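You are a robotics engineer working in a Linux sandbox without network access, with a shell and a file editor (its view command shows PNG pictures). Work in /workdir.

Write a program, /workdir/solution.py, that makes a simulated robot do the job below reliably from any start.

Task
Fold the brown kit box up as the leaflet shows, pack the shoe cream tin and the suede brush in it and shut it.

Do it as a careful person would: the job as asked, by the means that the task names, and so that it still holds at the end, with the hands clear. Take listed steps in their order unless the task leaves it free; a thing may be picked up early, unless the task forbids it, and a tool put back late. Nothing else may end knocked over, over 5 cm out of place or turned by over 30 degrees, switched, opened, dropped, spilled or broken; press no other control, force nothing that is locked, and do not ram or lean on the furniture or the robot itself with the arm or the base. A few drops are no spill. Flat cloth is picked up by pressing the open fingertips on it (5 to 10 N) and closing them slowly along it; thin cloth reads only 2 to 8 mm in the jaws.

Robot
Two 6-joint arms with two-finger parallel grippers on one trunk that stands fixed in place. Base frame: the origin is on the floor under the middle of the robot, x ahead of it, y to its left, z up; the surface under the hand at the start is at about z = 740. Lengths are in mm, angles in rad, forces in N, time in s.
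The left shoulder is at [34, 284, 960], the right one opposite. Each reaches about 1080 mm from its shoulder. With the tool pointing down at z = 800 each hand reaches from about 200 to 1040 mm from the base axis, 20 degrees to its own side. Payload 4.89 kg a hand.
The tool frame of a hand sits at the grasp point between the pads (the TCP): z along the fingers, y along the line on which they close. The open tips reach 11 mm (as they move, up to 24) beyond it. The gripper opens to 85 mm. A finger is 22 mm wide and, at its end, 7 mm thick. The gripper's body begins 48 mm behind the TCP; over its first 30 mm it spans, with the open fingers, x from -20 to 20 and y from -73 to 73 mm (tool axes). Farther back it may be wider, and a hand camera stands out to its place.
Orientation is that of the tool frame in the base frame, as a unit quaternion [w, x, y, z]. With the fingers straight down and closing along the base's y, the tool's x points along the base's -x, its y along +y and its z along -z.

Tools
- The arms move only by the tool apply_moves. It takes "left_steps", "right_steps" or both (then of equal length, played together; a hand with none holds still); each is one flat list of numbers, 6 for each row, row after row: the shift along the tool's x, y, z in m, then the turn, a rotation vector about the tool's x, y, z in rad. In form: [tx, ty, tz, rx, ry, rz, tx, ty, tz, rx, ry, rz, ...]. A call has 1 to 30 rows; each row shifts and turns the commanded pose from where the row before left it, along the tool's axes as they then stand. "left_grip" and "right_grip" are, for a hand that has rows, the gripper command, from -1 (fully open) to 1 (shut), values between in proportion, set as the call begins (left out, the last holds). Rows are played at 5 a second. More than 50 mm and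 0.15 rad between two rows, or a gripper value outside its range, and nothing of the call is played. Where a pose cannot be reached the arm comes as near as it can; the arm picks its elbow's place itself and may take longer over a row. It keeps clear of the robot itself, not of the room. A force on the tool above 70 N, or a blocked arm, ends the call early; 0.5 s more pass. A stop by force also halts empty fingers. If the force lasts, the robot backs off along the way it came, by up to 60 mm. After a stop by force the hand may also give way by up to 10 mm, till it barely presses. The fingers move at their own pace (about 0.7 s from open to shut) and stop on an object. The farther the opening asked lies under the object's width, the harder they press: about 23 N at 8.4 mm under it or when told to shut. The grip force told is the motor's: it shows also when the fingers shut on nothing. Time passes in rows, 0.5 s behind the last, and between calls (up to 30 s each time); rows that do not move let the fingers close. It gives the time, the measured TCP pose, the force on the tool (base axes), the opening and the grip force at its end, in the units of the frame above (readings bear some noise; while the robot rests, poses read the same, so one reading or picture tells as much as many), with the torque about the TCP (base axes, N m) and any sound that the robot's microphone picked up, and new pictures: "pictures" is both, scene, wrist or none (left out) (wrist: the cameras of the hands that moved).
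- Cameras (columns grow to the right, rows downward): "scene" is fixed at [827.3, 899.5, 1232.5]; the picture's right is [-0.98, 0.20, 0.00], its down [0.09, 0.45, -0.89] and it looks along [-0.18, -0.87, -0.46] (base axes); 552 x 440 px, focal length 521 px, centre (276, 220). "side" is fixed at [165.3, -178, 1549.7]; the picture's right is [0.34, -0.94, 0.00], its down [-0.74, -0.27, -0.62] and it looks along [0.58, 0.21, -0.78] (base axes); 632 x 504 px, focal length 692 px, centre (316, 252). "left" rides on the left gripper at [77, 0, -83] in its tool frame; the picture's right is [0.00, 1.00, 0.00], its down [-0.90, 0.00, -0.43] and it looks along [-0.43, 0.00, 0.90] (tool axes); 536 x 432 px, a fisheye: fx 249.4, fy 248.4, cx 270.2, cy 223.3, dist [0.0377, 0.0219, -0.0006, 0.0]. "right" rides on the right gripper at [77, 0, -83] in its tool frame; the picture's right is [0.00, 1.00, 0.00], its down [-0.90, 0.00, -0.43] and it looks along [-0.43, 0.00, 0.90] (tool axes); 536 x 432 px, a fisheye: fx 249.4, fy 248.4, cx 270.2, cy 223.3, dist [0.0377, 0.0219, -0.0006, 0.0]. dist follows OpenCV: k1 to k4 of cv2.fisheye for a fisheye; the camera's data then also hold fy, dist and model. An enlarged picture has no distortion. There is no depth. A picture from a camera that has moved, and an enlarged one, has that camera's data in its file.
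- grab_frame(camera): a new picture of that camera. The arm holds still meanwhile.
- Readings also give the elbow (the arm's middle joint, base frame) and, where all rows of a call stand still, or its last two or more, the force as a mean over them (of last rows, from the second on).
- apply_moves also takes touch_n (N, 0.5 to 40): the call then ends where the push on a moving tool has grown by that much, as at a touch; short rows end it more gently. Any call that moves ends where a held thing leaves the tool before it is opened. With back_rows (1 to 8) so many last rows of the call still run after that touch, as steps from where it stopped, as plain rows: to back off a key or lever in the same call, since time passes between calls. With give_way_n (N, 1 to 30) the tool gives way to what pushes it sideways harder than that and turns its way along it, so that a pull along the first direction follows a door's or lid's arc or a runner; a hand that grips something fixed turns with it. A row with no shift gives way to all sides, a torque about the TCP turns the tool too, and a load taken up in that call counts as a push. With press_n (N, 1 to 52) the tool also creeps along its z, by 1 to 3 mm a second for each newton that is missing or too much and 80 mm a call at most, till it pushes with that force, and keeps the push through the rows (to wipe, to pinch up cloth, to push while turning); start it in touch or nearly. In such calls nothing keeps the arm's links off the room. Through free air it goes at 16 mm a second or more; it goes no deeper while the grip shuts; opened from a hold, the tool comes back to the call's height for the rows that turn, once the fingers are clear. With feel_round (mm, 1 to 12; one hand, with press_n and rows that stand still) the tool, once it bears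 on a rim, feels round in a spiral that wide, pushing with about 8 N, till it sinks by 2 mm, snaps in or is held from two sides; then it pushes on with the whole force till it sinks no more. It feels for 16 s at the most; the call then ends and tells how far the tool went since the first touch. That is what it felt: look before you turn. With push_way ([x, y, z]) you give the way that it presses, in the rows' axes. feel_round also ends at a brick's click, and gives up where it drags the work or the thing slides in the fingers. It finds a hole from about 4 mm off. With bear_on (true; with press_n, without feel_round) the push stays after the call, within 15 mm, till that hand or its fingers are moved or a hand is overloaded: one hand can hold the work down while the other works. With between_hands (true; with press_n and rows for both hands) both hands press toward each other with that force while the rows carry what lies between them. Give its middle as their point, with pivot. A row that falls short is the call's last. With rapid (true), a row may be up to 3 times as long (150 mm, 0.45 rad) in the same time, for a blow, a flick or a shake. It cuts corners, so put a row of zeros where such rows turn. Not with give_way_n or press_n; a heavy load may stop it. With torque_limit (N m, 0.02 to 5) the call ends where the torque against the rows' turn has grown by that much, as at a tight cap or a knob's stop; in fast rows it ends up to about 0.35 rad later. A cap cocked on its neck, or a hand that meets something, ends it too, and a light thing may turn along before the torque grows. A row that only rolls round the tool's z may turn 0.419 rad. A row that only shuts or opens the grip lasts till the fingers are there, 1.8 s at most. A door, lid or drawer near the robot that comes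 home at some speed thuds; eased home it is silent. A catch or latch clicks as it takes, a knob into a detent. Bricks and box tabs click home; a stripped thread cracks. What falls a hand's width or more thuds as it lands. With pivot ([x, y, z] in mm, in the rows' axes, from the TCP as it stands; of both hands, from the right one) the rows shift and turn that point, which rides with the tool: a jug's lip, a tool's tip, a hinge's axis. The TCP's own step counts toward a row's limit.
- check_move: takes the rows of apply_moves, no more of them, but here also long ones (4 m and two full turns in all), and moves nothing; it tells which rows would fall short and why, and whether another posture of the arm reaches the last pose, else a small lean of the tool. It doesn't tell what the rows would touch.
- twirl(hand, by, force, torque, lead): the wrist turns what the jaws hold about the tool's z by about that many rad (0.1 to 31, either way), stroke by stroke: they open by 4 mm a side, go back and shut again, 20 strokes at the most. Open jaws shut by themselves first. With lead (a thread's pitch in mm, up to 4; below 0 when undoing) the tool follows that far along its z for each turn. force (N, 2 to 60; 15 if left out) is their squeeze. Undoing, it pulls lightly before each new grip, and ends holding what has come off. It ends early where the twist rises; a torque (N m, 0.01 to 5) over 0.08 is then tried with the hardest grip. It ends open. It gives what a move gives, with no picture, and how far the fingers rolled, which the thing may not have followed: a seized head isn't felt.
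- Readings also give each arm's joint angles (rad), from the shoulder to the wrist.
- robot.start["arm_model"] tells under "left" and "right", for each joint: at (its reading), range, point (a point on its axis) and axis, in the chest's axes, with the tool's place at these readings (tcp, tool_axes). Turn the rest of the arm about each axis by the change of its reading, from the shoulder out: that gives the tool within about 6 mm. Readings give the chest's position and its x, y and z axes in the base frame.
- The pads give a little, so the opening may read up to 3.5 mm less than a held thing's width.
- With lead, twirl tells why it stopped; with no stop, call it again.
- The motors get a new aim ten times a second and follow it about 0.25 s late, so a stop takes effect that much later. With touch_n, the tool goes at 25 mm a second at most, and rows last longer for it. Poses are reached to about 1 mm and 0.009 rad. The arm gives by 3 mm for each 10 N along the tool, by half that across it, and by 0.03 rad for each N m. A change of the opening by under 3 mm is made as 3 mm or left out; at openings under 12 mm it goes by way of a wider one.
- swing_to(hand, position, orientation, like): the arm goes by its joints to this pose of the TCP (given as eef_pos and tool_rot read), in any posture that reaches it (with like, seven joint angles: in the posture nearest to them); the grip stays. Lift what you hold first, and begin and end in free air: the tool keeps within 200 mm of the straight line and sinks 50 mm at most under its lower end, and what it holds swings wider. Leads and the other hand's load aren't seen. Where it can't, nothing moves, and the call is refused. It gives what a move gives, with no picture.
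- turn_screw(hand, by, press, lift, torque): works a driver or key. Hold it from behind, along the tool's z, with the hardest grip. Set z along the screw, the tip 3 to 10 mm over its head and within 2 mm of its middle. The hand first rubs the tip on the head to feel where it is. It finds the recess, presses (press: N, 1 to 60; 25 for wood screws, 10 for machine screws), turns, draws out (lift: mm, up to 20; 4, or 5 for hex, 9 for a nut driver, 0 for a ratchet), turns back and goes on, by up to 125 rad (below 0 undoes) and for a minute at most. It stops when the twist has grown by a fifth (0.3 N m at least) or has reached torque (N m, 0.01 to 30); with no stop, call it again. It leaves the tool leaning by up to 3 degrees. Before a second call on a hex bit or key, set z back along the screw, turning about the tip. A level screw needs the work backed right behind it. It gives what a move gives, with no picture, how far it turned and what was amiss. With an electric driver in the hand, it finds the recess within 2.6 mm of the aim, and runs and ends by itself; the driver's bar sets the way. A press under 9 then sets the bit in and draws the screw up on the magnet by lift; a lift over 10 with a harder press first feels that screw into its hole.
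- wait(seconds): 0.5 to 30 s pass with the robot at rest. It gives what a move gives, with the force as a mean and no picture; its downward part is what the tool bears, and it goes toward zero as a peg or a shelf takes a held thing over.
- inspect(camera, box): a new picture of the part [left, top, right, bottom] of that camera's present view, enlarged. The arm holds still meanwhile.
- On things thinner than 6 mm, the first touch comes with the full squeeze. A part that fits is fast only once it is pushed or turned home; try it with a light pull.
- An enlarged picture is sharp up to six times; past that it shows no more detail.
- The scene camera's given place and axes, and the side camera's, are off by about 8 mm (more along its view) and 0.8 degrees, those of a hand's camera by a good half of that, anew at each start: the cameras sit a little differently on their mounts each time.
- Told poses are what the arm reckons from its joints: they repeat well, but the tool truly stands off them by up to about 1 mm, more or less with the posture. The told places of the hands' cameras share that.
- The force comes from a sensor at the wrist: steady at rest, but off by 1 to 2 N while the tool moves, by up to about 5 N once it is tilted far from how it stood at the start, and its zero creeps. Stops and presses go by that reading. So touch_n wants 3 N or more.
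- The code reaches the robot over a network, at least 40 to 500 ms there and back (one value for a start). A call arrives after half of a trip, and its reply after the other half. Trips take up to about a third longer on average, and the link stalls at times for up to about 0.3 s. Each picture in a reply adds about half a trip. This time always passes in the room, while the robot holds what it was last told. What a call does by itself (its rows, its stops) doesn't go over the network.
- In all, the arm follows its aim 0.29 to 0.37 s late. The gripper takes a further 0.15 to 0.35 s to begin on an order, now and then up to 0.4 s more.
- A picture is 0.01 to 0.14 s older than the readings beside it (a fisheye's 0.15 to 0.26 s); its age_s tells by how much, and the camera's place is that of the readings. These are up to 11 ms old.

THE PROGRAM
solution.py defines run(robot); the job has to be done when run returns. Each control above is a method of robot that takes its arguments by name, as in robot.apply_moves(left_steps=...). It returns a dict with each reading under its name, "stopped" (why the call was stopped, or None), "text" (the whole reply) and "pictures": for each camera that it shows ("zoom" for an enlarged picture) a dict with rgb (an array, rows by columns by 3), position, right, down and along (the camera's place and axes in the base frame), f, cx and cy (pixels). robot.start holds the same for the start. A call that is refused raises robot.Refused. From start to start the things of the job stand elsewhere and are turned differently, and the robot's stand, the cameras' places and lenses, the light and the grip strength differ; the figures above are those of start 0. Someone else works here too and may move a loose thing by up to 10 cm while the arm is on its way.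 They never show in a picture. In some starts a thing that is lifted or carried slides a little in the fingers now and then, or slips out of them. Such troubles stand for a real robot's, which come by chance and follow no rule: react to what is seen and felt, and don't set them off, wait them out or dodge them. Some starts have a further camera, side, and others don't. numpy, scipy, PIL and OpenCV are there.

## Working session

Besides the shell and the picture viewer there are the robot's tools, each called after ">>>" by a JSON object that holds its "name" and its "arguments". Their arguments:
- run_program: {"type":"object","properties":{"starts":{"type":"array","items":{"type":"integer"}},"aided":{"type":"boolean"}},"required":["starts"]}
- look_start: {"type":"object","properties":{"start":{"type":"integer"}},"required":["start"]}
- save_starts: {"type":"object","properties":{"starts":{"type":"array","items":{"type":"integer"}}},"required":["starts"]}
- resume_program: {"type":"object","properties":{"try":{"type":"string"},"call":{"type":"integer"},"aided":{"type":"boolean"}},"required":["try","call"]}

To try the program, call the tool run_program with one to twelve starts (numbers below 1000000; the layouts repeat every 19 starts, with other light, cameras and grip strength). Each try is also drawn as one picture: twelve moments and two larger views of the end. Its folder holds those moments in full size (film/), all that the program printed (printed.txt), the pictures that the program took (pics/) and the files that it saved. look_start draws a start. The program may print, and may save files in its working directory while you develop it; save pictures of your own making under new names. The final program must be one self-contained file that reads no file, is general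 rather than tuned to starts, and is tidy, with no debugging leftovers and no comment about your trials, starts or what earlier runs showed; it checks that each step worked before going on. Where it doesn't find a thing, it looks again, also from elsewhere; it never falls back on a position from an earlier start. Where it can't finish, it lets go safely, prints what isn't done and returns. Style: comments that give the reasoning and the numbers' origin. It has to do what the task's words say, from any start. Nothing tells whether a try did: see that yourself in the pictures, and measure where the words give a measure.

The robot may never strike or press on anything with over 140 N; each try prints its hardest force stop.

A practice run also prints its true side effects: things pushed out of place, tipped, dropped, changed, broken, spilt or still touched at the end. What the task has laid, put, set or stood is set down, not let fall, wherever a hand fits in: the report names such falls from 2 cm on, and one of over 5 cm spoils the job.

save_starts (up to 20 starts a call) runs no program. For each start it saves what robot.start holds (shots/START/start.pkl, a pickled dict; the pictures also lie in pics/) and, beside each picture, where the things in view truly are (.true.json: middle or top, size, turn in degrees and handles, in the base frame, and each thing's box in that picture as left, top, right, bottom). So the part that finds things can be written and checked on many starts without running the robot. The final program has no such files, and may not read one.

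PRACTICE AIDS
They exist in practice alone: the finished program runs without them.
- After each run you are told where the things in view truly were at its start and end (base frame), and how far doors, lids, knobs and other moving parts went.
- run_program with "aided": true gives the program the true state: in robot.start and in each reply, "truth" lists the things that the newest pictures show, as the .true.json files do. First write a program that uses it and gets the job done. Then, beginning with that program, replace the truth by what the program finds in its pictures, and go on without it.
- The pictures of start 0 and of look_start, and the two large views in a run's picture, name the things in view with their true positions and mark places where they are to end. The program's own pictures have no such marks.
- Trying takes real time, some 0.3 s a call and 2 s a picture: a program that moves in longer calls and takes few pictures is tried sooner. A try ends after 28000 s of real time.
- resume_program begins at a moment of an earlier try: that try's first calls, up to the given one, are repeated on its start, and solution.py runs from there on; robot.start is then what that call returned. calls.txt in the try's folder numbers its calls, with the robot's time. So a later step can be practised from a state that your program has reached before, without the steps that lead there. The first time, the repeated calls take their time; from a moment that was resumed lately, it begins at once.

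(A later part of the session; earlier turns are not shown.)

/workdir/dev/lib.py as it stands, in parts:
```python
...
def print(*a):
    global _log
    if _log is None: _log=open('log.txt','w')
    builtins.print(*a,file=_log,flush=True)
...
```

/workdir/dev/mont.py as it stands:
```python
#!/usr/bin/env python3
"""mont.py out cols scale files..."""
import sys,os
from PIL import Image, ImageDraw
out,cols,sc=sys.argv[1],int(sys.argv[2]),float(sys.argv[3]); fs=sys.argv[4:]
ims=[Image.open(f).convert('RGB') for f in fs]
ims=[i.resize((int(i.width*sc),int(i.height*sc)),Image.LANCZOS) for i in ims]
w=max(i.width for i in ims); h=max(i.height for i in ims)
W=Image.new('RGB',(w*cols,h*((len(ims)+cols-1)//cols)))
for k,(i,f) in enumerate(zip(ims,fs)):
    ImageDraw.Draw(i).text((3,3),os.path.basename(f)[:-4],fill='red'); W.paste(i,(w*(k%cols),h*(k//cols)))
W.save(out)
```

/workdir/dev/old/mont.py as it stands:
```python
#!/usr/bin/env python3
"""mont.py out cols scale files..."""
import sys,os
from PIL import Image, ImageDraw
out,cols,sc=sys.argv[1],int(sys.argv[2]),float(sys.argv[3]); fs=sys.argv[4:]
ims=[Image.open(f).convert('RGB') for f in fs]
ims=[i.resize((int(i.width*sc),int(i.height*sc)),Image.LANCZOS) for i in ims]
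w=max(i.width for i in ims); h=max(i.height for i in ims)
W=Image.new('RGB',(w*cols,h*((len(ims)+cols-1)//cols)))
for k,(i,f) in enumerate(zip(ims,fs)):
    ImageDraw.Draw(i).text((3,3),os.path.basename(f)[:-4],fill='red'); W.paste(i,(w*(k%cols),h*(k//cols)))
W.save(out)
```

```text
truly, at the end (base frame, mm): brown kit box middle [622.0, -17.0, 741.0], turned -13.0 degrees; shoe cream tin middle [665.0, -27.0, 753.0], turned -84.0 degrees; brown kit box inside top [623.0, -16.0, 743.0], turned -13.0 degrees; suede brush middle [584.0, -8.0, 755.0], turned 78.0 degrees; brown kit box wall top middle [605.0, -94.0, 793.0], turned to 89.0 degrees (shut 90.0, open 0.0); brown kit box lid middle [624.0, -11.0, 792.0], turned to 92.5 degrees (shut 90.0, open 0.0); brown kit box lid flap middle [607.0, -86.0, 771.0], turned to 87.2 degrees (shut 90.0, open 0.0); brown kit box inner wall middle [606.0, -90.0, 768.0], turned to 90.2 degrees (shut 90.0, open 0.0); brown kit box front wall middle [604.0, -97.0, 767.0], turned to 89.4 degrees (shut 90.0, open 0.0); brown kit box left front ear middle [539.0, -79.0, 767.0], turned to 89.6 degrees (shut 90.0, open 0.0); brown kit box right front ear middle [671.0, -109.0, 767.0], turned to 89.6 degrees (shut 90.0, open 0.0); brown kit box left lid wing middle [534.0, 6.0, 773.0], turned to 91.8 degrees (shut 90.0, open 0.0); brown kit box right lid wing middle [712.0, -34.0, 773.0], turned to 91.6 degrees (shut 90.0, open 0.0); brown kit box left side middle [528.0, 4.0, 767.0], turned to 89.4 degrees (shut 90.0, open 0.0); brown kit box right side middle [717.0, -39.0, 767.0], turned to 89.3 degrees (shut 90.0, open 0.0); brown kit box back wall middle [640.0, 63.0, 767.0], turned to 87.5 degrees (shut 90.0, open 0.0)
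truly, parts that move: brown kit box left lid wing turns from 90 (shut) to 0 (open) degrees: 0 at the start, 0 to 167.1 on the way, 91.8 at the end; brown kit box left back ear turns from 90 (shut) to 0 (open) degrees: 0 at the start, -19.4 to 162.5 on the way, 89.4 at the end; brown kit box inner wall turns from 90 (shut) to 0 (open) degrees: -0 at the start, -0 to 109.5 on the way, 90.2 at the end; brown kit box wall top turns from 90 (shut) to 0 (open) degrees: -0 at the start, -0 to 97.7 on the way, 89 at the end; brown kit box lid turns from 90 (shut) to 0 (open) degrees: -0 at the start, -0.5 to 92.5 on the way, 92.5 at the end; brown kit box back wall turns from 90 (shut) to 0 (open) degrees: -0 at the start, -0 to 90.5 on the way, 87.5 at the end; brown kit box front wall turns from 90 (shut) to 0 (open) degrees: -0 at the start, -0 to 91.3 on the way, 89.4 at the end; brown kit box right front ear turns from 90 (shut) to 0 (open) degrees: -0 at the start, -14.6 to 159.6 on the way, 89.6 at the end
The box is folded, packed and shut.

start 142: the program ran to its end; ended at 805 s after 378 calls; force stops 0; side effects: none; picture: runs/074_start142/film.png
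truly, at the start (base frame, mm): brown kit box middle [656.0, 168.0, 741.0], turned -47.0 degrees; shoe cream tin middle [341.0, -22.0, 750.0], turned -121.0 degrees; brown kit box inside top [657.0, 169.0, 743.0], turned -47.0 degrees; suede brush middle [538.0, -175.0, 752.0], turned -1.0 degrees; brown kit box left side middle [572.0, 257.0, 741.0], turned to 0.0 degrees (shut 90.0, open 0.0); brown kit box left back ear middle [650.0, 330.0, 741.0], turned to 0.0 degrees (shut 90.0, open 0.0); brown kit box left front ear middle [494.0, 184.0, 741.0], turned to -0.0 degrees (shut 90.0, open 0.0); brown kit box left lid wing middle [735.0, 395.0, 741.0], turned to 0.0 degrees (shut 90.0, open 0.0); brown kit box back wall middle [734.0, 241.0, 741.0], turned to -0.0 degrees (shut 90.0, open 0.0); brown kit box front wall middle [578.0, 95.0, 741.0], turned to -0.0 degrees (shut 90.0, open 0.0); brown kit box lid middle [809.0, 311.0, 741.0], turned to 0.0 degrees (shut 90.0, open 0.0); brown kit box wall top middle [556.0, 75.0, 741.0], turned to -0.0 degrees (shut 90.0, open 0.0); brown kit box right front ear middle [661.0, 6.0, 741.0], turned to -0.0 degrees (shut 90.0, open 0.0); brown kit box inner wall middle [536.0, 56.0, 741.0], turned to -0.0 degrees (shut 90.0, open 0.0); leaflet middle [868.0, -74.0, 873.0], turned -142.0 degrees; brown kit box right side middle [739.0, 79.0, 741.0], turned to 0.0 degrees (shut 90.0, open 0.0)
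truly, at the end (base frame, mm): brown kit box middle [547.0, 62.0, 741.0], turned -48.0 degrees; shoe cream tin middle [577.0, 29.0, 753.0], turned -19.0 degrees; brown kit box inside top [549.0, 63.0, 743.0], turned -48.0 degrees; suede brush middle [523.0, 92.0, 755.0], turned 42.0 degrees; brown kit box wall top middle [489.0, 9.0, 793.0], turned to 89.2 degrees (shut 90.0, open 0.0); brown kit box lid middle [551.0, 65.0, 792.0], turned to 90.3 degrees (shut 90.0, open 0.0); brown kit box lid flap middle [495.0, 14.0, 771.0], turned to 89.8 degrees (shut 90.0, open 0.0); brown kit box inner wall middle [492.0, 12.0, 768.0], turned to 90.0 degrees (shut 90.0, open 0.0); brown kit box front wall middle [487.0, 7.0, 767.0], turned to 89.4 degrees (shut 90.0, open 0.0); brown kit box left front ear middle [444.0, 59.0, 767.0], turned to 89.6 degrees (shut 90.0, open 0.0); brown kit box right front ear middle [535.0, -41.0, 767.0], turned to 89.6 degrees (shut 90.0, open 0.0); brown kit box left lid wing middle [487.0, 131.0, 773.0], turned to 90.0 degrees (shut 90.0, open 0.0); brown kit box right lid wing middle [611.0, -4.0, 773.0], turned to 91.2 degrees (shut 90.0, open 0.0); brown kit box left side middle [482.0, 133.0, 767.0], turned to 89.5 degrees (shut 90.0, open 0.0); brown kit box right side middle [613.0, -9.0, 767.0], turned to 89.2 degrees (shut 90.0, open 0.0); brown kit box back wall middle [608.0, 117.0, 767.0], turned to 89.7 degrees (shut 90.0, open 0.0)
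truly, parts that move: brown kit box left side turns from 90 (shut) to 0 (open) degrees: 0 at the start, 0 to 144.4 on the way, 89.5 at the end; brown kit box left back ear turns from 90 (shut) to 0 (open) degrees: 0 at the start, -22.1 to 163 on the way, 89.6 at the end; brown kit box left front ear turns from 90 (shut) to 0 (open) degrees: -0 at the start, -22.2 to 166.3 on the way, 89.6 at the end; brown kit box left lid wing turns from 90 (shut) to 0 (open) degrees: 0 at the start, 0 to 163.7 on the way, 90 at the end; brown kit box back wall turns from 90 (shut) to 0 (open) degrees: -0 at the start, -0.1 to 90.5 on the way, 89.7 at the end; brown kit box front wall turns from 90 (shut) to 0 (open) degrees: -0 at the start, -0 to 91.3 on the way, 89.4 at the end; brown kit box lid turns from 90 (shut) to 0 (open) degrees: 0 at the start, -0.7 to 90.3 on the way, 90.3 at the end; brown kit box wall top turns from 90 (shut) to 0 (open) degrees: -0 at the start, -0 to 98.2 on the way, 89.2 at the end
The box is folded, packed and shut.

start 143: the program ran to its end; ended at 808 s after 370 calls; force stops 0; side effects: none; picture: runs/074_start143/film.png
truly, at the start (base frame, mm): brown kit box middle [652.0, 113.0, 741.0], turned -13.0 degrees; shoe cream tin middle [443.0, -56.0, 750.0], turned -157.0 degrees; brown kit box inside top [653.0, 115.0, 743.0], turned -13.0 degrees; suede brush middle [498.0, -171.0, 752.0], turned 35.0 degrees; brown kit box left back ear middle [558.0, 245.0, 741.0], turned to 0.0 degrees (shut 90.0, open 0.0); brown kit box left side middle [533.0, 141.0, 741.0], turned to 0.0 degrees (shut 90.0, open 0.0); brown kit box left lid wing middle [592.0, 346.0, 741.0], turned to 0.0 degrees (shut 90.0, open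 0.0); brown kit box back wall middle [677.0, 218.0, 741.0], turned to -0.0 degrees (shut 90.0, open 0.0); brown kit box lid middle [700.0, 317.0, 741.0], turned to -0.0 degrees (shut 90.0, open 0.0); brown kit box left front ear middle [509.0, 37.0, 741.0], turned to -0.0 degrees (shut 90.0, open 0.0); brown kit box front wall middle [628.0, 9.0, 741.0], turned to -0.0 degrees (shut 90.0, open 0.0); brown kit box lid flap middle [722.0, 412.0, 741.0], turned to 0.0 degrees (shut 90.0, open 0.0); leaflet middle [950.0, -120.0, 873.0], turned -125.0 degrees; brown kit box inner wall middle [614.0, -47.0, 741.0], turned to -0.0 degrees (shut 90.0, open 0.0); brown kit box wall top middle [621.0, -19.0, 741.0], turned to -0.0 degrees (shut 90.0, open 0.0); brown kit box right back ear middle [795.0, 189.0, 741.0], turned to 0.0 degrees (shut 90.0, open 0.0)
truly, at the end (base frame, mm): brown kit box middle [647.0, 110.0, 741.0], turned -13.0 degrees; shoe cream tin middle [692.0, 102.0, 753.0], turned -20.0 degrees; brown kit box inside top [647.0, 112.0, 743.0], turned -13.0 degrees; suede brush middle [610.0, 118.0, 755.0], turned -103.0 degrees; brown kit box wall top middle [629.0, 34.0, 793.0], turned to 89.5 degrees (shut 90.0, open 0.0); brown kit box lid middle [648.0, 115.0, 792.0], turned to 90.5 degrees (shut 90.0, open 0.0); brown kit box lid flap middle [631.0, 41.0, 771.0], turned to 89.6 degrees (shut 90.0, open 0.0); brown kit box inner wall middle [630.0, 37.0, 767.0], turned to 89.7 degrees (shut 90.0, open 0.0); brown kit box front wall middle [629.0, 31.0, 767.0], turned to 89.4 degrees (shut 90.0, open 0.0); brown kit box right front ear middle [695.0, 19.0, 767.0], turned to 89.6 degrees (shut 90.0, open 0.0); brown kit box left front ear middle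 [564.0, 49.0, 767.0], turned to 89.6 degrees (shut 90.0, open 0.0); brown kit box right lid wing middle [737.0, 92.0, 773.0], turned to 91.4 degrees (shut 90.0, open 0.0); brown kit box left lid wing middle [559.0, 133.0, 773.0], turned to 92.0 degrees (shut 90.0, open 0.0); brown kit box right side middle [741.0, 88.0, 767.0], turned to 89.2 degrees (shut 90.0, open 0.0); brown kit box left side middle [553.0, 132.0, 767.0], turned to 89.9 degrees (shut 90.0, open 0.0); brown kit box back wall middle [665.0, 190.0, 767.0], turned to 89.5 degrees (shut 90.0, open 0.0)
truly, parts that move: brown kit box left back ear turns from 90 (shut) to 0 (open) degrees: 0 at the start, -24.5 to 166.9 on the way, 89.6 at the end; brown kit box left side turns from 90 (shut) to 0 (open) degrees: 0 at the start, 0 to 145.2 on the way, 89.9 at the end; brown kit box left lid wing turns from 90 (shut) to 0 (open) degrees: 0 at the start, -0.1 to 168.6 on the way, 92 at the end; brown kit box back wall turns from 90 (shut) to 0 (open) degrees: -0 at the start, -0.1 to 90.5 on the way, 89.5 at the end; brown kit box lid turns from 90 (shut) to 0 (open) degrees: -0 at the start, -0.5 to 90.5 on the way, 90.5 at the end; brown kit box left front ear turns from 90 (shut) to 0 (open) degrees: -0 at the start, -24.5 to 163.7 on the way, 89.6 at the end; brown kit box front wall turns from 90 (shut) to 0 (open) degrees: -0 at the start, -0 to 91.3 on the way, 89.4 at the end; brown kit box lid flap turns from 90 (shut) to 0 (open) degrees: 0 at the start, 0 to 120.3 on the way, 89.6 at the end
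The box is folded, packed and shut.

start 144: the program ran to its end; ended at 834 s after 378 calls; force stops 0; side effects: none; picture: runs/074_start144/film.png
truly, at the start (base frame, mm): brown kit box middle [626.0, 165.0, 741.0], turned -75.0 degrees; shoe cream tin middle [402.0, 22.0, 750.0], turned -144.0 degrees; brown kit box inside top [627.0, 165.0, 743.0], turned -75.0 degrees; suede brush middle [507.0, -76.0, 752.0], turned -6.0 degrees; brown kit box right front ear middle [554.0, 19.0, 741.0], turned to -0.0 degrees (shut 90.0, open 0.0); brown kit box right side middle [658.0, 47.0, 741.0], turned to 0.0 degrees (shut 90.0, open 0.0); brown kit box left side middle [593.0, 283.0, 741.0], turned to 0.0 degrees (shut 90.0, open 0.0); brown kit box left back ear middle [697.0, 311.0, 741.0], turned to 0.0 degrees (shut 90.0, open 0.0); leaflet middle [862.0, -92.0, 873.0], turned -148.0 degrees; brown kit box inner wall middle [467.0, 122.0, 741.0], turned to -0.0 degrees (shut 90.0, open 0.0); brown kit box wall top middle [494.0, 129.0, 741.0], turned to -0.0 degrees (shut 90.0, open 0.0); brown kit box front wall middle [522.0, 137.0, 741.0], turned to -0.0 degrees (shut 90.0, open 0.0); brown kit box left front ear middle [490.0, 254.0, 741.0], turned to -0.0 degrees (shut 90.0, open 0.0); brown kit box right back ear middle [761.0, 75.0, 741.0], turned to 0.0 degrees (shut 90.0, open 0.0); brown kit box left lid wing middle [801.0, 329.0, 741.0], turned to 0.0 degrees (shut 90.0, open 0.0); brown kit box back wall middle [729.0, 193.0, 741.0], turned to -0.0 degrees (shut 90.0, open 0.0)
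truly, at the end (base frame, mm): brown kit box middle [515.0, 143.0, 741.0], turned -77.0 degrees; shoe cream tin middle [525.0, 100.0, 753.0], turned -71.0 degrees; brown kit box inside top [516.0, 144.0, 743.0], turned -77.0 degrees; suede brush middle [508.0, 181.0, 755.0], turned 12.0 degrees; brown kit box wall top middle [438.0, 126.0, 793.0], turned to 89.8 degrees (shut 90.0, open 0.0); brown kit box lid middle [522.0, 145.0, 792.0], turned to 92.5 degrees (shut 90.0, open 0.0); brown kit box lid flap middle [446.0, 127.0, 771.0], turned to 87.1 degrees (shut 90.0, open 0.0); brown kit box inner wall middle [442.0, 126.0, 767.0], turned to 89.4 degrees (shut 90.0, open 0.0); brown kit box front wall middle [435.0, 125.0, 767.0], turned to 89.4 degrees (shut 90.0, open 0.0); brown kit box left front ear middle [423.0, 191.0, 767.0], turned to 89.6 degrees (shut 90.0, open 0.0); brown kit box right front ear middle [453.0, 60.0, 767.0], turned to 89.6 degrees (shut 90.0, open 0.0); brown kit box left lid wing middle [498.0, 233.0, 773.0], turned to 91.2 degrees (shut 90.0, open 0.0); brown kit box right lid wing middle [539.0, 55.0, 773.0], turned to 90.6 degrees (shut 90.0, open 0.0); brown kit box left side middle [493.0, 237.0, 767.0], turned to 89.7 degrees (shut 90.0, open 0.0); brown kit box right side middle [537.0, 49.0, 767.0], turned to 89.3 degrees (shut 90.0, open 0.0); brown kit box back wall middle [595.0, 162.0, 767.0], turned to 87.5 degrees (shut 90.0, open 0.0)
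truly, parts that move: brown kit box right front ear turns from 90 (shut) to 0 (open) degrees: -0 at the start, -18.9 to 165.2 on the way, 89.6 at the end; brown kit box right side turns from 90 (shut) to 0 (open) degrees: 0 at the start, 0 to 143.2 on the way, 89.3 at the end; brown kit box left side turns from 90 (shut) to 0 (open) degrees: 0 at the start, 0 to 142.4 on the way, 89.7 at the end; brown kit box left back ear turns from 90 (shut) to 0 (open) degrees: 0 at the start, -16.9 to 163.8 on the way, 89.4 at the end; brown kit box inner wall turns from 90 (shut) to 0 (open) degrees: -0 at the start, -0 to 108.5 on the way, 89.4 at the end; brown kit box wall top turns from 90 (shut) to 0 (open) degrees: -0 at the start, -0 to 98.2 on the way, 89.8 at the end; brown kit box front wall turns from 90 (shut) to 0 (open) degrees: -0 at the start, -0 to 91.3 on the way, 89.4 at the end; brown kit box left front ear turns from 90 (shut) to 0 (open) degrees: -0 at the start, -16.9 to 164.9 on the way, 89.6 at the end
The box is folded, packed and shut.

start 145: the program ran to its end; ended at 942 s after 380 calls; force stops 0; side effects: none; picture: runs/074_start145/film.png
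truly, at the start (base frame, mm): brown kit box middle [662.0, 108.0, 741.0], turned -55.0 degrees; shoe cream tin middle [406.0, -55.0, 750.0], turned -131.0 degrees; brown kit box inside top [663.0, 109.0, 743.0], turned -55.0 degrees; suede brush middle [493.0, -112.0, 752.0], turned 170.0 degrees; brown kit box left lid wing middle [772.0, 321.0, 741.0], turned to 0.0 degrees (shut 90.0, open 0.0); brown kit box left back ear middle [680.0, 269.0, 741.0], turned to 0.0 degrees (shut 90.0, open 0.0); leaflet middle [843.0, -141.0, 873.0], turned -150.0 degrees; brown kit box left side middle [592.0, 208.0, 741.0], turned to 0.0 degrees (shut 90.0, open 0.0); brown kit box lid middle [834.0, 228.0, 741.0], turned to 0.0 degrees (shut 90.0, open 0.0); brown kit box back wall middle [750.0, 169.0, 741.0], turned to -0.0 degrees (shut 90.0, open 0.0); brown kit box lid flap middle [913.0, 284.0, 741.0], turned to 0.0 degrees (shut 90.0, open 0.0); brown kit box right front ear middle [644.0, -54.0, 741.0], turned to -0.0 degrees (shut 90.0, open 0.0); brown kit box left front ear middle [504.0, 146.0, 741.0], turned to -0.0 degrees (shut 90.0, open 0.0); brown kit box right lid wing middle [900.0, 138.0, 741.0], turned to 0.0 degrees (shut 90.0, open 0.0); brown kit box right side middle [732.0, 8.0, 741.0], turned to 0.0 degrees (shut 90.0, open 0.0); brown kit box right back ear middle [819.0, 69.0, 741.0], turned to 0.0 degrees (shut 90.0, open 0.0)
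truly, at the end (base frame, mm): brown kit box middle [537.0, 78.0, 741.0], turned -53.0 degrees; shoe cream tin middle [563.0, 43.0, 753.0], turned -34.0 degrees; brown kit box inside top [538.0, 79.0, 743.0], turned -53.0 degrees; suede brush middle [516.0, 110.0, 755.0], turned -143.0 degrees; brown kit box wall top middle [474.0, 31.0, 793.0], turned to 89.0 degrees (shut 90.0, open 0.0); brown kit box lid middle [542.0, 82.0, 792.0], turned to 92.5 degrees (shut 90.0, open 0.0); brown kit box lid flap middle [480.0, 36.0, 771.0], turned to 87.2 degrees (shut 90.0, open 0.0); brown kit box inner wall middle [477.0, 33.0, 768.0], turned to 90.2 degrees (shut 90.0, open 0.0); brown kit box front wall middle [471.0, 29.0, 767.0], turned to 89.4 degrees (shut 90.0, open 0.0); brown kit box left front ear middle [434.0, 85.0, 767.0], turned to 89.6 degrees (shut 90.0, open 0.0); brown kit box right front ear middle [514.0, -23.0, 767.0], turned to 89.6 degrees (shut 90.0, open 0.0); brown kit box left lid wing middle [486.0, 152.0, 773.0], turned to 94.1 degrees (shut 90.0, open 0.0); brown kit box right lid wing middle [594.0, 7.0, 773.0], turned to 93.6 degrees (shut 90.0, open 0.0); brown kit box left side middle [479.0, 155.0, 767.0], turned to 89.7 degrees (shut 90.0, open 0.0); brown kit box right side middle [595.0, 0.0, 767.0], turned to 89.7 degrees (shut 90.0, open 0.0); brown kit box back wall middle [603.0, 127.0, 767.0], turned to 87.5 degrees (shut 90.0, open 0.0)
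truly, parts that move: brown kit box left lid wing turns from 90 (shut) to 0 (open) degrees: 0 at the start, 0 to 166.9 on the way, 94.1 at the end; brown kit box left back ear turns from 90 (shut) to 0 (open) degrees: 0 at the start, -25.7 to 167.7 on the way, 89.4 at the end; brown kit box left side turns from 90 (shut) to 0 (open) degrees: 0 at the start, 0 to 145.7 on the way, 89.7 at the end; brown kit box lid turns from 90 (shut) to 0 (open) degrees: 0 at the start, -0.6 to 92.5 on the way, 92.5 at the end; brown kit box back wall turns from 90 (shut) to 0 (open) degrees: -0 at the start, -0.1 to 90.5 on the way, 87.5 at the end; brown kit box lid flap turns from 90 (shut) to 0 (open) degrees: 0 at the start, 0 to 122.8 on the way, 87.2 at the end; brown kit box right front ear turns from 90 (shut) to 0 (open) degrees: -0 at the start, -17.8 to 170.7 on the way, 89.6 at the end; brown kit box left front ear turns from 90 (shut) to 0 (open) degrees: -0 at the start, -25.8 to 169.4 on the way, 89.6 at the end
The box is folded, packed and shut.

start 146: the program ran to its end; ended at 824 s after 385 calls; force stops 0; side effects: none; picture: runs/074_start146/film.png
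truly, at the start (base frame, mm): brown kit box middle [711.0, 156.0, 741.0], turned -62.0 degrees; shoe cream tin middle [524.0, -30.0, 750.0], turned -145.0 degrees; brown kit box inside top [713.0, 156.0, 743.0], turned -62.0 degrees; suede brush middle [713.0, -100.0, 752.0], turned -55.0 degrees; brown kit box right front ear middle [673.0, -2.0, 741.0], turned to -0.0 degrees (shut 90.0, open 0.0); brown kit box inner wall middle [565.0, 79.0, 741.0], turned to -0.0 degrees (shut 90.0, open 0.0); brown kit box left back ear middle [749.0, 313.0, 741.0], turned to 0.0 degrees (shut 90.0, open 0.0); brown kit box left side middle [655.0, 264.0, 741.0], turned to -0.0 degrees (shut 90.0, open 0.0); brown kit box wall top middle [591.0, 92.0, 741.0], turned to -0.0 degrees (shut 90.0, open 0.0); brown kit box front wall middle [616.0, 106.0, 741.0], turned to -0.0 degrees (shut 90.0, open 0.0); brown kit box left lid wing middle [848.0, 353.0, 741.0], turned to 0.0 degrees (shut 90.0, open 0.0); brown kit box left front ear middle [559.0, 214.0, 741.0], turned to -0.0 degrees (shut 90.0, open 0.0); brown kit box right side middle [768.0, 47.0, 741.0], turned to 0.0 degrees (shut 90.0, open 0.0); brown kit box back wall middle [806.0, 205.0, 741.0], turned to -0.0 degrees (shut 90.0, open 0.0); brown kit box lid middle [897.0, 253.0, 741.0], turned to 0.0 degrees (shut 90.0, open 0.0)
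truly, at the end (base frame, mm): brown kit box middle [723.0, 47.0, 741.0], turned 15.0 degrees; shoe cream tin middle [768.0, 56.0, 753.0], turned 78.0 degrees; brown kit box inside top [723.0, 49.0, 743.0], turned 15.0 degrees; suede brush middle [689.0, 35.0, 755.0], turned -76.0 degrees; brown kit box wall top middle [744.0, -29.0, 792.0], turned to 90.7 degrees (shut 90.0, open 0.0); brown kit box lid middle [722.0, 54.0, 792.0], turned to 92.5 degrees (shut 90.0, open 0.0); brown kit box lid flap middle [742.0, -21.0, 771.0], turned to 87.1 degrees (shut 90.0, open 0.0); brown kit box inner wall middle [743.0, -25.0, 767.0], turned to 88.5 degrees (shut 90.0, open 0.0); brown kit box front wall middle [745.0, -32.0, 767.0], turned to 89.4 degrees (shut 90.0, open 0.0); brown kit box right front ear middle [809.0, -11.0, 767.0], turned to 89.6 degrees (shut 90.0, open 0.0); brown kit box left front ear middle [679.0, -46.0, 767.0], turned to 89.6 degrees (shut 90.0, open 0.0); brown kit box right lid wing middle [811.0, 75.0, 773.0], turned to 89.8 degrees (shut 90.0, open 0.0); brown kit box left lid wing middle [634.0, 27.0, 773.0], turned to 92.2 degrees (shut 90.0, open 0.0); brown kit box right side middle [817.0, 73.0, 767.0], turned to 89.3 degrees (shut 90.0, open 0.0); brown kit box left side middle [630.0, 22.0, 767.0], turned to 89.6 degrees (shut 90.0, open 0.0); brown kit box back wall middle [702.0, 127.0, 767.0], turned to 87.5 degrees (shut 90.0, open 0.0)
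truly, parts that move: brown kit box right front ear turns from 90 (shut) to 0 (open) degrees: -0 at the start, -14.9 to 165.5 on the way, 89.6 at the end; brown kit box inner wall turns from 90 (shut) to 0 (open) degrees: -0 at the start, -0 to 109 on the way, 88.5 at the end; brown kit box left back ear turns from 90 (shut) to 0 (open) degrees: 0 at the start, -16.7 to 162.5 on the way, 89.4 at the end; brown kit box left side turns from 90 (shut) to 0 (open) degrees: -0 at the start, -0 to 142.4 on the way, 89.6 at the end; brown kit box wall top turns from 90 (shut) to 0 (open) degrees: -0 at the start, -0 to 97.8 on the way, 90.7 at the end; brown kit box front wall turns from 90 (shut) to 0 (open) degrees: -0 at the start, -0 to 91.3 on the way, 89.4 at the end; brown kit box left lid wing turns from 90 (shut) to 0 (open) degrees: 0 at the start, 0 to 168.8 on the way, 92.2 at the end; brown kit box left front ear turns from 90 (shut) to 0 (open) degrees: -0 at the start, -16.8 to 164.7 on the way, 89.6 at the end
The box is folded, packed and shut.

start 149: the program ran to its end; ended at 878 s after 394 calls; force stops 0; side effects: none; picture: runs/074_start149/film.png
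truly, at the start (base frame, mm): brown kit box middle [681.0, 167.0, 741.0], turned -51.0 degrees; shoe cream tin middle [439.0, 59.0, 750.0], turned -159.0 degrees; brown kit box inside top [682.0, 168.0, 743.0], turned -51.0 degrees; suede brush middle [524.0, -5.0, 752.0], turned -64.0 degrees; brown kit box left back ear middle [688.0, 329.0, 741.0], turned to 0.0 degrees (shut 90.0, open 0.0); brown kit box left lid wing middle [777.0, 387.0, 741.0], turned to 0.0 degrees (shut 90.0, open 0.0); brown kit box left side middle [604.0, 263.0, 741.0], turned to 0.0 degrees (shut 90.0, open 0.0); brown kit box back wall middle [764.0, 234.0, 741.0], turned to -0.0 degrees (shut 90.0, open 0.0); brown kit box lid middle [844.0, 298.0, 741.0], turned to 0.0 degrees (shut 90.0, open 0.0); brown kit box left front ear middle [520.0, 196.0, 741.0], turned to -0.0 degrees (shut 90.0, open 0.0); brown kit box right front ear middle [673.0, 5.0, 741.0], turned to -0.0 degrees (shut 90.0, open 0.0); brown kit box lid flap middle [921.0, 359.0, 741.0], turned to 0.0 degrees (shut 90.0, open 0.0); brown kit box inner wall middle [552.0, 65.0, 741.0], turned to -0.0 degrees (shut 90.0, open 0.0); brown kit box front wall middle [597.0, 101.0, 741.0], turned to -0.0 degrees (shut 90.0, open 0.0); brown kit box wall top middle [574.0, 83.0, 741.0], turned to -0.0 degrees (shut 90.0, open 0.0); brown kit box right back ear middle [840.0, 138.0, 741.0], turned to 0.0 degrees (shut 90.0, open 0.0)
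truly, at the end (base frame, mm): brown kit box middle [665.0, 84.0, 741.0], turned 17.0 degrees; shoe cream tin middle [706.0, 95.0, 753.0], turned 68.0 degrees; brown kit box inside top [664.0, 85.0, 743.0], turned 17.0 degrees; suede brush middle [628.0, 71.0, 755.0], turned -74.0 degrees; brown kit box wall top middle [687.0, 8.0, 793.0], turned to 89.6 degrees (shut 90.0, open 0.0); brown kit box lid middle [662.0, 90.0, 792.0], turned to 92.5 degrees (shut 90.0, open 0.0); brown kit box lid flap middle [685.0, 16.0, 771.0], turned to 87.1 degrees (shut 90.0, open 0.0); brown kit box inner wall middle [686.0, 12.0, 767.0], turned to 89.6 degrees (shut 90.0, open 0.0); brown kit box front wall middle [688.0, 5.0, 767.0], turned to 89.4 degrees (shut 90.0, open 0.0); brown kit box right front ear middle [752.0, 28.0, 767.0], turned to 89.6 degrees (shut 90.0, open 0.0); brown kit box left front ear middle [623.0, -11.0, 767.0], turned to 89.6 degrees (shut 90.0, open 0.0); brown kit box right lid wing middle [751.0, 114.0, 773.0], turned to 91.0 degrees (shut 90.0, open 0.0); brown kit box left lid wing middle [575.0, 61.0, 773.0], turned to 90.4 degrees (shut 90.0, open 0.0); brown kit box right side middle [757.0, 112.0, 767.0], turned to 89.4 degrees (shut 90.0, open 0.0); brown kit box left side middle [572.0, 56.0, 767.0], turned to 89.6 degrees (shut 90.0, open 0.0); brown kit box back wall middle [641.0, 163.0, 767.0], turned to 87.5 degrees (shut 90.0, open 0.0)
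truly, parts that move: brown kit box left back ear turns from 90 (shut) to 0 (open) degrees: 0 at the start, -17.9 to 165.7 on the way, 89.4 at the end; brown kit box left lid wing turns from 90 (shut) to 0 (open) degrees: 0 at the start, 0 to 165.2 on the way, 90.4 at the end; brown kit box left side turns from 90 (shut) to 0 (open) degrees: 0 at the start, 0 to 142.8 on the way, 89.6 at the end; brown kit box back wall turns from 90 (shut) to 0 (open) degrees: -0 at the start, -0.1 to 90.5 on the way, 87.5 at the end; brown kit box lid turns from 90 (shut) to 0 (open) degrees: 0 at the start, -0.5 to 92.5 on the way, 92.5 at the end; brown kit box left front ear turns from 90 (shut) to 0 (open) degrees: -0 at the start, -17.9 to 166.7 on the way, 89.6 at the end; brown kit box right front ear turns from 90 (shut) to 0 (open) degrees: -0 at the start, -17.6 to 159.4 on the way, 89.6 at the end; brown kit box lid flap turns from 90 (shut) to 0 (open) degrees: 0 at the start, 0 to 122.4 on the way, 87.1 at the end
The box is folded, packed and shut.
```

```bash
cd /workdir; ls runs/074_start136/film; cat runs/074_*/printed.txt | sort | uniq -c; python3 - <<'EOF'
import glob
from PIL import Image
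fs=[sorted(glob.glob(d+'/film/*'))[-1] for d in sorted(glob.glob('/workdir/runs/074_*'))]
print(fs[:2], Image.open(fs[0]).size)
EOF
```

```text
00_0s.png
01_58s.png
02_121s.png
03_214s.png
04_291s.png
05_376s.png
06_501s.png
07_572s.png
08_630s.png
09_708s.png
10_812s.png
11_843s.png
     12 The box is folded, packed and shut.
['/workdir/runs/074_start136/film/11_843s.png', '/workdir/runs/074_start137/film/11_868s.png'] (640, 400)
```

```bash
cd /workdir && python3 dev/mont.py tmp/end074.png 4 0.7 $(for d in runs/074_*; do ls $d/film/11_*; done) && echo ok
```

```text
ok
```

View /workdir/tmp/end074.png

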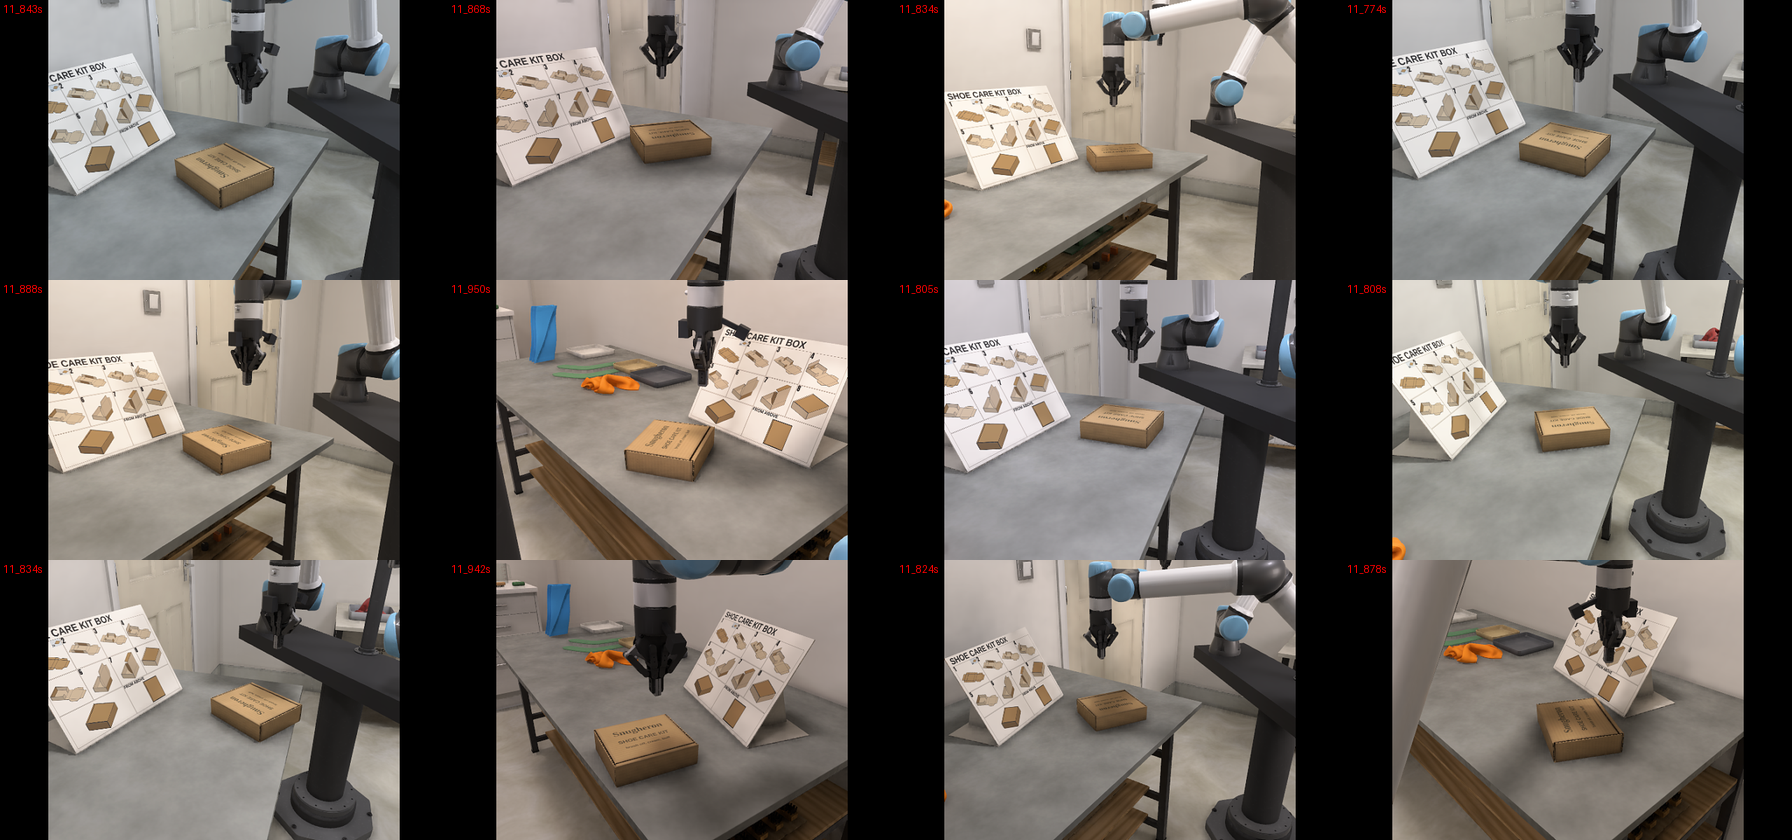

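>>> {"name": "run_program", "arguments": {"starts": [147,148,150,151,152,153,154,168,2001,30007,512345,777777]}}

```text
start 147: the program ran to its end; ended at 888 s after 393 calls; force stops 0; side effects: none; picture: runs/075_start147/film.png
truly, at the start (base frame, mm): brown kit box middle [697.0, 6.0, 741.0], turned -53.0 degrees; shoe cream tin middle [445.0, -166.0, 750.0], turned -126.0 degrees; brown kit box inside top [698.0, 7.0, 743.0], turned -53.0 degrees; suede brush middle [588.0, -245.0, 752.0], turned 109.0 degrees; brown kit box left back ear middle [709.0, 167.0, 741.0], turned to 0.0 degrees (shut 90.0, open 0.0); brown kit box left side middle [623.0, 104.0, 741.0], turned to 0.0 degrees (shut 90.0, open 0.0); leaflet middle [872.0, -255.0, 873.0], turned -148.0 degrees; brown kit box right front ear middle [684.0, -156.0, 741.0], turned to -0.0 degrees (shut 90.0, open 0.0); brown kit box left front ear middle [537.0, 39.0, 741.0], turned to -0.0 degrees (shut 90.0, open 0.0); brown kit box left lid wing middle [800.0, 223.0, 741.0], turned to 0.0 degrees (shut 90.0, open 0.0); brown kit box inner wall middle [565.0, -93.0, 741.0], turned to -0.0 degrees (shut 90.0, open 0.0); brown kit box wall top middle [587.0, -76.0, 741.0], turned to -0.0 degrees (shut 90.0, open 0.0); brown kit box back wall middle [782.0, 70.0, 741.0], turned to -0.0 degrees (shut 90.0, open 0.0); brown kit box right side middle [770.0, -92.0, 741.0], turned to 0.0 degrees (shut 90.0, open 0.0); brown kit box front wall middle [611.0, -58.0, 741.0], turned to -0.0 degrees (shut 90.0, open 0.0); brown kit box lid middle [864.0, 131.0, 741.0], turned to 0.0 degrees (shut 90.0, open 0.0)
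truly, at the end (base frame, mm): brown kit box middle [686.0, 4.0, 741.0], turned -53.0 degrees; shoe cream tin middle [712.0, -31.0, 753.0], turned -28.0 degrees; brown kit box inside top [687.0, 5.0, 743.0], turned -53.0 degrees; suede brush middle [660.0, 33.0, 755.0], turned 38.0 degrees; brown kit box wall top middle [623.0, -43.0, 793.0], turned to 89.4 degrees (shut 90.0, open 0.0); brown kit box lid middle [690.0, 7.0, 792.0], turned to 90.2 degrees (shut 90.0, open 0.0); brown kit box lid flap middle [629.0, -39.0, 771.0], turned to 89.9 degrees (shut 90.0, open 0.0); brown kit box inner wall middle [626.0, -41.0, 767.0], turned to 89.8 degrees (shut 90.0, open 0.0); brown kit box front wall middle [621.0, -45.0, 767.0], turned to 89.4 degrees (shut 90.0, open 0.0); brown kit box left front ear middle [583.0, 10.0, 767.0], turned to 89.6 degrees (shut 90.0, open 0.0); brown kit box right front ear middle [664.0, -97.0, 767.0], turned to 89.6 degrees (shut 90.0, open 0.0); brown kit box left lid wing middle [632.0, 78.0, 773.0], turned to 91.4 degrees (shut 90.0, open 0.0); brown kit box right lid wing middle [743.0, -68.0, 773.0], turned to 90.5 degrees (shut 90.0, open 0.0); brown kit box left side middle [628.0, 81.0, 767.0], turned to 89.9 degrees (shut 90.0, open 0.0); brown kit box right side middle [745.0, -73.0, 767.0], turned to 89.2 degrees (shut 90.0, open 0.0); brown kit box back wall middle [751.0, 54.0, 767.0], turned to 89.8 degrees (shut 90.0, open 0.0)
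truly, parts that move: brown kit box left back ear turns from 90 (shut) to 0 (open) degrees: 0 at the start, -20.5 to 163.3 on the way, 90 at the end; brown kit box left side turns from 90 (shut) to 0 (open) degrees: 0 at the start, 0 to 143.8 on the way, 89.9 at the end; brown kit box right front ear turns from 90 (shut) to 0 (open) degrees: -0 at the start, -15.6 to 165.9 on the way, 89.6 at the end; brown kit box left front ear turns from 90 (shut) to 0 (open) degrees: -0 at the start, -20.6 to 166.5 on the way, 89.6 at the end; brown kit box left lid wing turns from 90 (shut) to 0 (open) degrees: 0 at the start, 0 to 164.8 on the way, 91.4 at the end; brown kit box inner wall turns from 90 (shut) to 0 (open) degrees: -0 at the start, -0 to 108.5 on the way, 89.8 at the end; brown kit box wall top turns from 90 (shut) to 0 (open) degrees: -0 at the start, -0 to 97.8 on the way, 89.4 at the end; brown kit box back wall turns from 90 (shut) to 0 (open) degrees: -0 at the start, -0 to 90.5 on the way, 89.8 at the end
suede brush packed: the jaws have missed the suede brush
The box is folded, packed and shut.

start 148: the program ran to its end; ended at 877 s after 402 calls; force stops 0; side effects: none; picture: runs/075_start148/film.png
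truly, at the start (base frame, mm): brown kit box middle [622.0, 68.0, 741.0], turned -54.0 degrees; shoe cream tin middle [335.0, -33.0, 750.0], turned -142.0 degrees; brown kit box inside top [623.0, 69.0, 743.0], turned -54.0 degrees; suede brush middle [436.0, -123.0, 752.0], turned 87.0 degrees; brown kit box left lid wing middle [727.0, 284.0, 741.0], turned to 0.0 degrees (shut 90.0, open 0.0); brown kit box left back ear middle [635.0, 230.0, 741.0], turned to 0.0 degrees (shut 90.0, open 0.0); brown kit box lid middle [790.0, 192.0, 741.0], turned to 0.0 degrees (shut 90.0, open 0.0); brown kit box left side middle [549.0, 166.0, 741.0], turned to 0.0 degrees (shut 90.0, open 0.0); brown kit box back wall middle [708.0, 132.0, 741.0], turned to -0.0 degrees (shut 90.0, open 0.0); brown kit box lid flap middle [869.0, 250.0, 741.0], turned to 0.0 degrees (shut 90.0, open 0.0); brown kit box right front ear middle [608.0, -94.0, 741.0], turned to -0.0 degrees (shut 90.0, open 0.0); brown kit box inner wall middle [490.0, -30.0, 741.0], turned to -0.0 degrees (shut 90.0, open 0.0); brown kit box right lid wing middle [859.0, 105.0, 741.0], turned to 0.0 degrees (shut 90.0, open 0.0); brown kit box left front ear middle [463.0, 102.0, 741.0], turned to -0.0 degrees (shut 90.0, open 0.0); brown kit box wall top middle [512.0, -13.0, 741.0], turned to -0.0 degrees (shut 90.0, open 0.0); brown kit box right back ear middle [780.0, 33.0, 741.0], turned to 0.0 degrees (shut 90.0, open 0.0)
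truly, at the end (base frame, mm): brown kit box middle [576.0, 121.0, 741.0], turned -53.0 degrees; shoe cream tin middle [605.0, 84.0, 753.0], turned -44.0 degrees; brown kit box inside top [578.0, 122.0, 743.0], turned -53.0 degrees; suede brush middle [556.0, 152.0, 755.0], turned 37.0 degrees; brown kit box wall top middle [514.0, 73.0, 793.0], turned to 89.8 degrees (shut 90.0, open 0.0); brown kit box lid middle [582.0, 125.0, 792.0], turned to 92.5 degrees (shut 90.0, open 0.0); brown kit box lid flap middle [520.0, 78.0, 771.0], turned to 87.1 degrees (shut 90.0, open 0.0); brown kit box inner wall middle [517.0, 76.0, 767.0], turned to 89.4 degrees (shut 90.0, open 0.0); brown kit box front wall middle [511.0, 71.0, 767.0], turned to 89.4 degrees (shut 90.0, open 0.0); brown kit box right front ear middle [554.0, 19.0, 767.0], turned to 89.6 degrees (shut 90.0, open 0.0); brown kit box left front ear middle [473.0, 127.0, 767.0], turned to 89.6 degrees (shut 90.0, open 0.0); brown kit box right lid wing middle [635.0, 50.0, 773.0], turned to 90.9 degrees (shut 90.0, open 0.0); brown kit box left lid wing middle [524.0, 196.0, 773.0], turned to 90.6 degrees (shut 90.0, open 0.0); brown kit box right side middle [635.0, 43.0, 767.0], turned to 89.3 degrees (shut 90.0, open 0.0); brown kit box left side middle [518.0, 198.0, 767.0], turned to 89.4 degrees (shut 90.0, open 0.0); brown kit box back wall middle [642.0, 170.0, 767.0], turned to 87.5 degrees (shut 90.0, open 0.0)
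truly, parts that move: brown kit box left lid wing turns from 90 (shut) to 0 (open) degrees: 0 at the start, 0 to 165.1 on the way, 90.6 at the end; brown kit box left back ear turns from 90 (shut) to 0 (open) degrees: 0 at the start, -22.9 to 160 on the way, 89.4 at the end; brown kit box lid turns from 90 (shut) to 0 (open) degrees: 0 at the start, -0.6 to 92.5 on the way, 92.5 at the end; brown kit box left side turns from 90 (shut) to 0 (open) degrees: 0 at the start, 0 to 144.7 on the way, 89.4 at the end; brown kit box back wall turns from 90 (shut) to 0 (open) degrees: -0 at the start, -0.1 to 90.5 on the way, 87.5 at the end; brown kit box lid flap turns from 90 (shut) to 0 (open) degrees: 0 at the start, 0 to 118.8 on the way, 87.1 at the end; brown kit box right front ear turns from 90 (shut) to 0 (open) degrees: -0 at the start, -15.2 to 164.5 on the way, 89.6 at the end; brown kit box inner wall turns from 90 (shut) to 0 (open) degrees: -0 at the start, -0 to 109.7 on the way, 89.4 at the end
suede brush packed: the jaws have missed the suede brush
The box is folded, packed and shut.

start 150: the program ran to its end; ended at 795 s after 367 calls; force stops 0; side effects: none; picture: runs/075_start150/film.png
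truly, at the start (base frame, mm): brown kit box middle [608.0, 62.0, 741.0], turned -40.0 degrees; shoe cream tin middle [356.0, -87.0, 750.0], turned -150.0 degrees; brown kit box inside top [609.0, 63.0, 743.0], turned -40.0 degrees; suede brush middle [445.0, -137.0, 752.0], turned 124.0 degrees; leaflet middle [822.0, -159.0, 873.0], turned -125.0 degrees; brown kit box left back ear middle [583.0, 222.0, 741.0], turned to 0.0 degrees (shut 90.0, open 0.0); brown kit box left side middle [514.0, 141.0, 741.0], turned to 0.0 degrees (shut 90.0, open 0.0); brown kit box back wall middle [677.0, 144.0, 741.0], turned to -0.0 degrees (shut 90.0, open 0.0); brown kit box right front ear middle [632.0, -99.0, 741.0], turned to -0.0 degrees (shut 90.0, open 0.0); brown kit box left lid wing middle [659.0, 297.0, 741.0], turned to 0.0 degrees (shut 90.0, open 0.0); brown kit box lid middle [742.0, 222.0, 741.0], turned to 0.0 degrees (shut 90.0, open 0.0); brown kit box left front ear middle [445.0, 58.0, 741.0], turned to -0.0 degrees (shut 90.0, open 0.0); brown kit box front wall middle [539.0, -20.0, 741.0], turned to -0.0 degrees (shut 90.0, open 0.0); brown kit box right back ear middle [770.0, 65.0, 741.0], turned to 0.0 degrees (shut 90.0, open 0.0); brown kit box wall top middle [520.0, -42.0, 741.0], turned to -0.0 degrees (shut 90.0, open 0.0); brown kit box right side middle [701.0, -17.0, 741.0], turned to 0.0 degrees (shut 90.0, open 0.0)
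truly, at the end (base frame, mm): brown kit box middle [599.0, 57.0, 741.0], turned -40.0 degrees; shoe cream tin middle [633.0, 30.0, 753.0], turned -40.0 degrees; brown kit box inside top [600.0, 59.0, 743.0], turned -40.0 degrees; suede brush middle [571.0, 82.0, 755.0], turned 50.0 degrees; brown kit box wall top middle [549.0, -3.0, 792.0], turned to 90.9 degrees (shut 90.0, open 0.0); brown kit box lid middle [604.0, 63.0, 792.0], turned to 92.6 degrees (shut 90.0, open 0.0); brown kit box lid flap middle [554.0, 3.0, 771.0], turned to 87.1 degrees (shut 90.0, open 0.0); brown kit box inner wall middle [551.0, 0.0, 767.0], turned to 88.3 degrees (shut 90.0, open 0.0); brown kit box front wall middle [547.0, -6.0, 767.0], turned to 89.4 degrees (shut 90.0, open 0.0); brown kit box left front ear middle [497.0, 40.0, 767.0], turned to 89.6 degrees (shut 90.0, open 0.0); brown kit box right front ear middle [601.0, -46.0, 767.0], turned to 89.6 degrees (shut 90.0, open 0.0); brown kit box left lid wing middle [531.0, 119.0, 773.0], turned to 91.2 degrees (shut 90.0, open 0.0); brown kit box right lid wing middle [672.0, 2.0, 773.0], turned to 90.9 degrees (shut 90.0, open 0.0); brown kit box left side middle [525.0, 119.0, 767.0], turned to 90.0 degrees (shut 90.0, open 0.0); brown kit box right side middle [674.0, -5.0, 767.0], turned to 89.3 degrees (shut 90.0, open 0.0); brown kit box back wall middle [652.0, 121.0, 767.0], turned to 87.5 degrees (shut 90.0, open 0.0)
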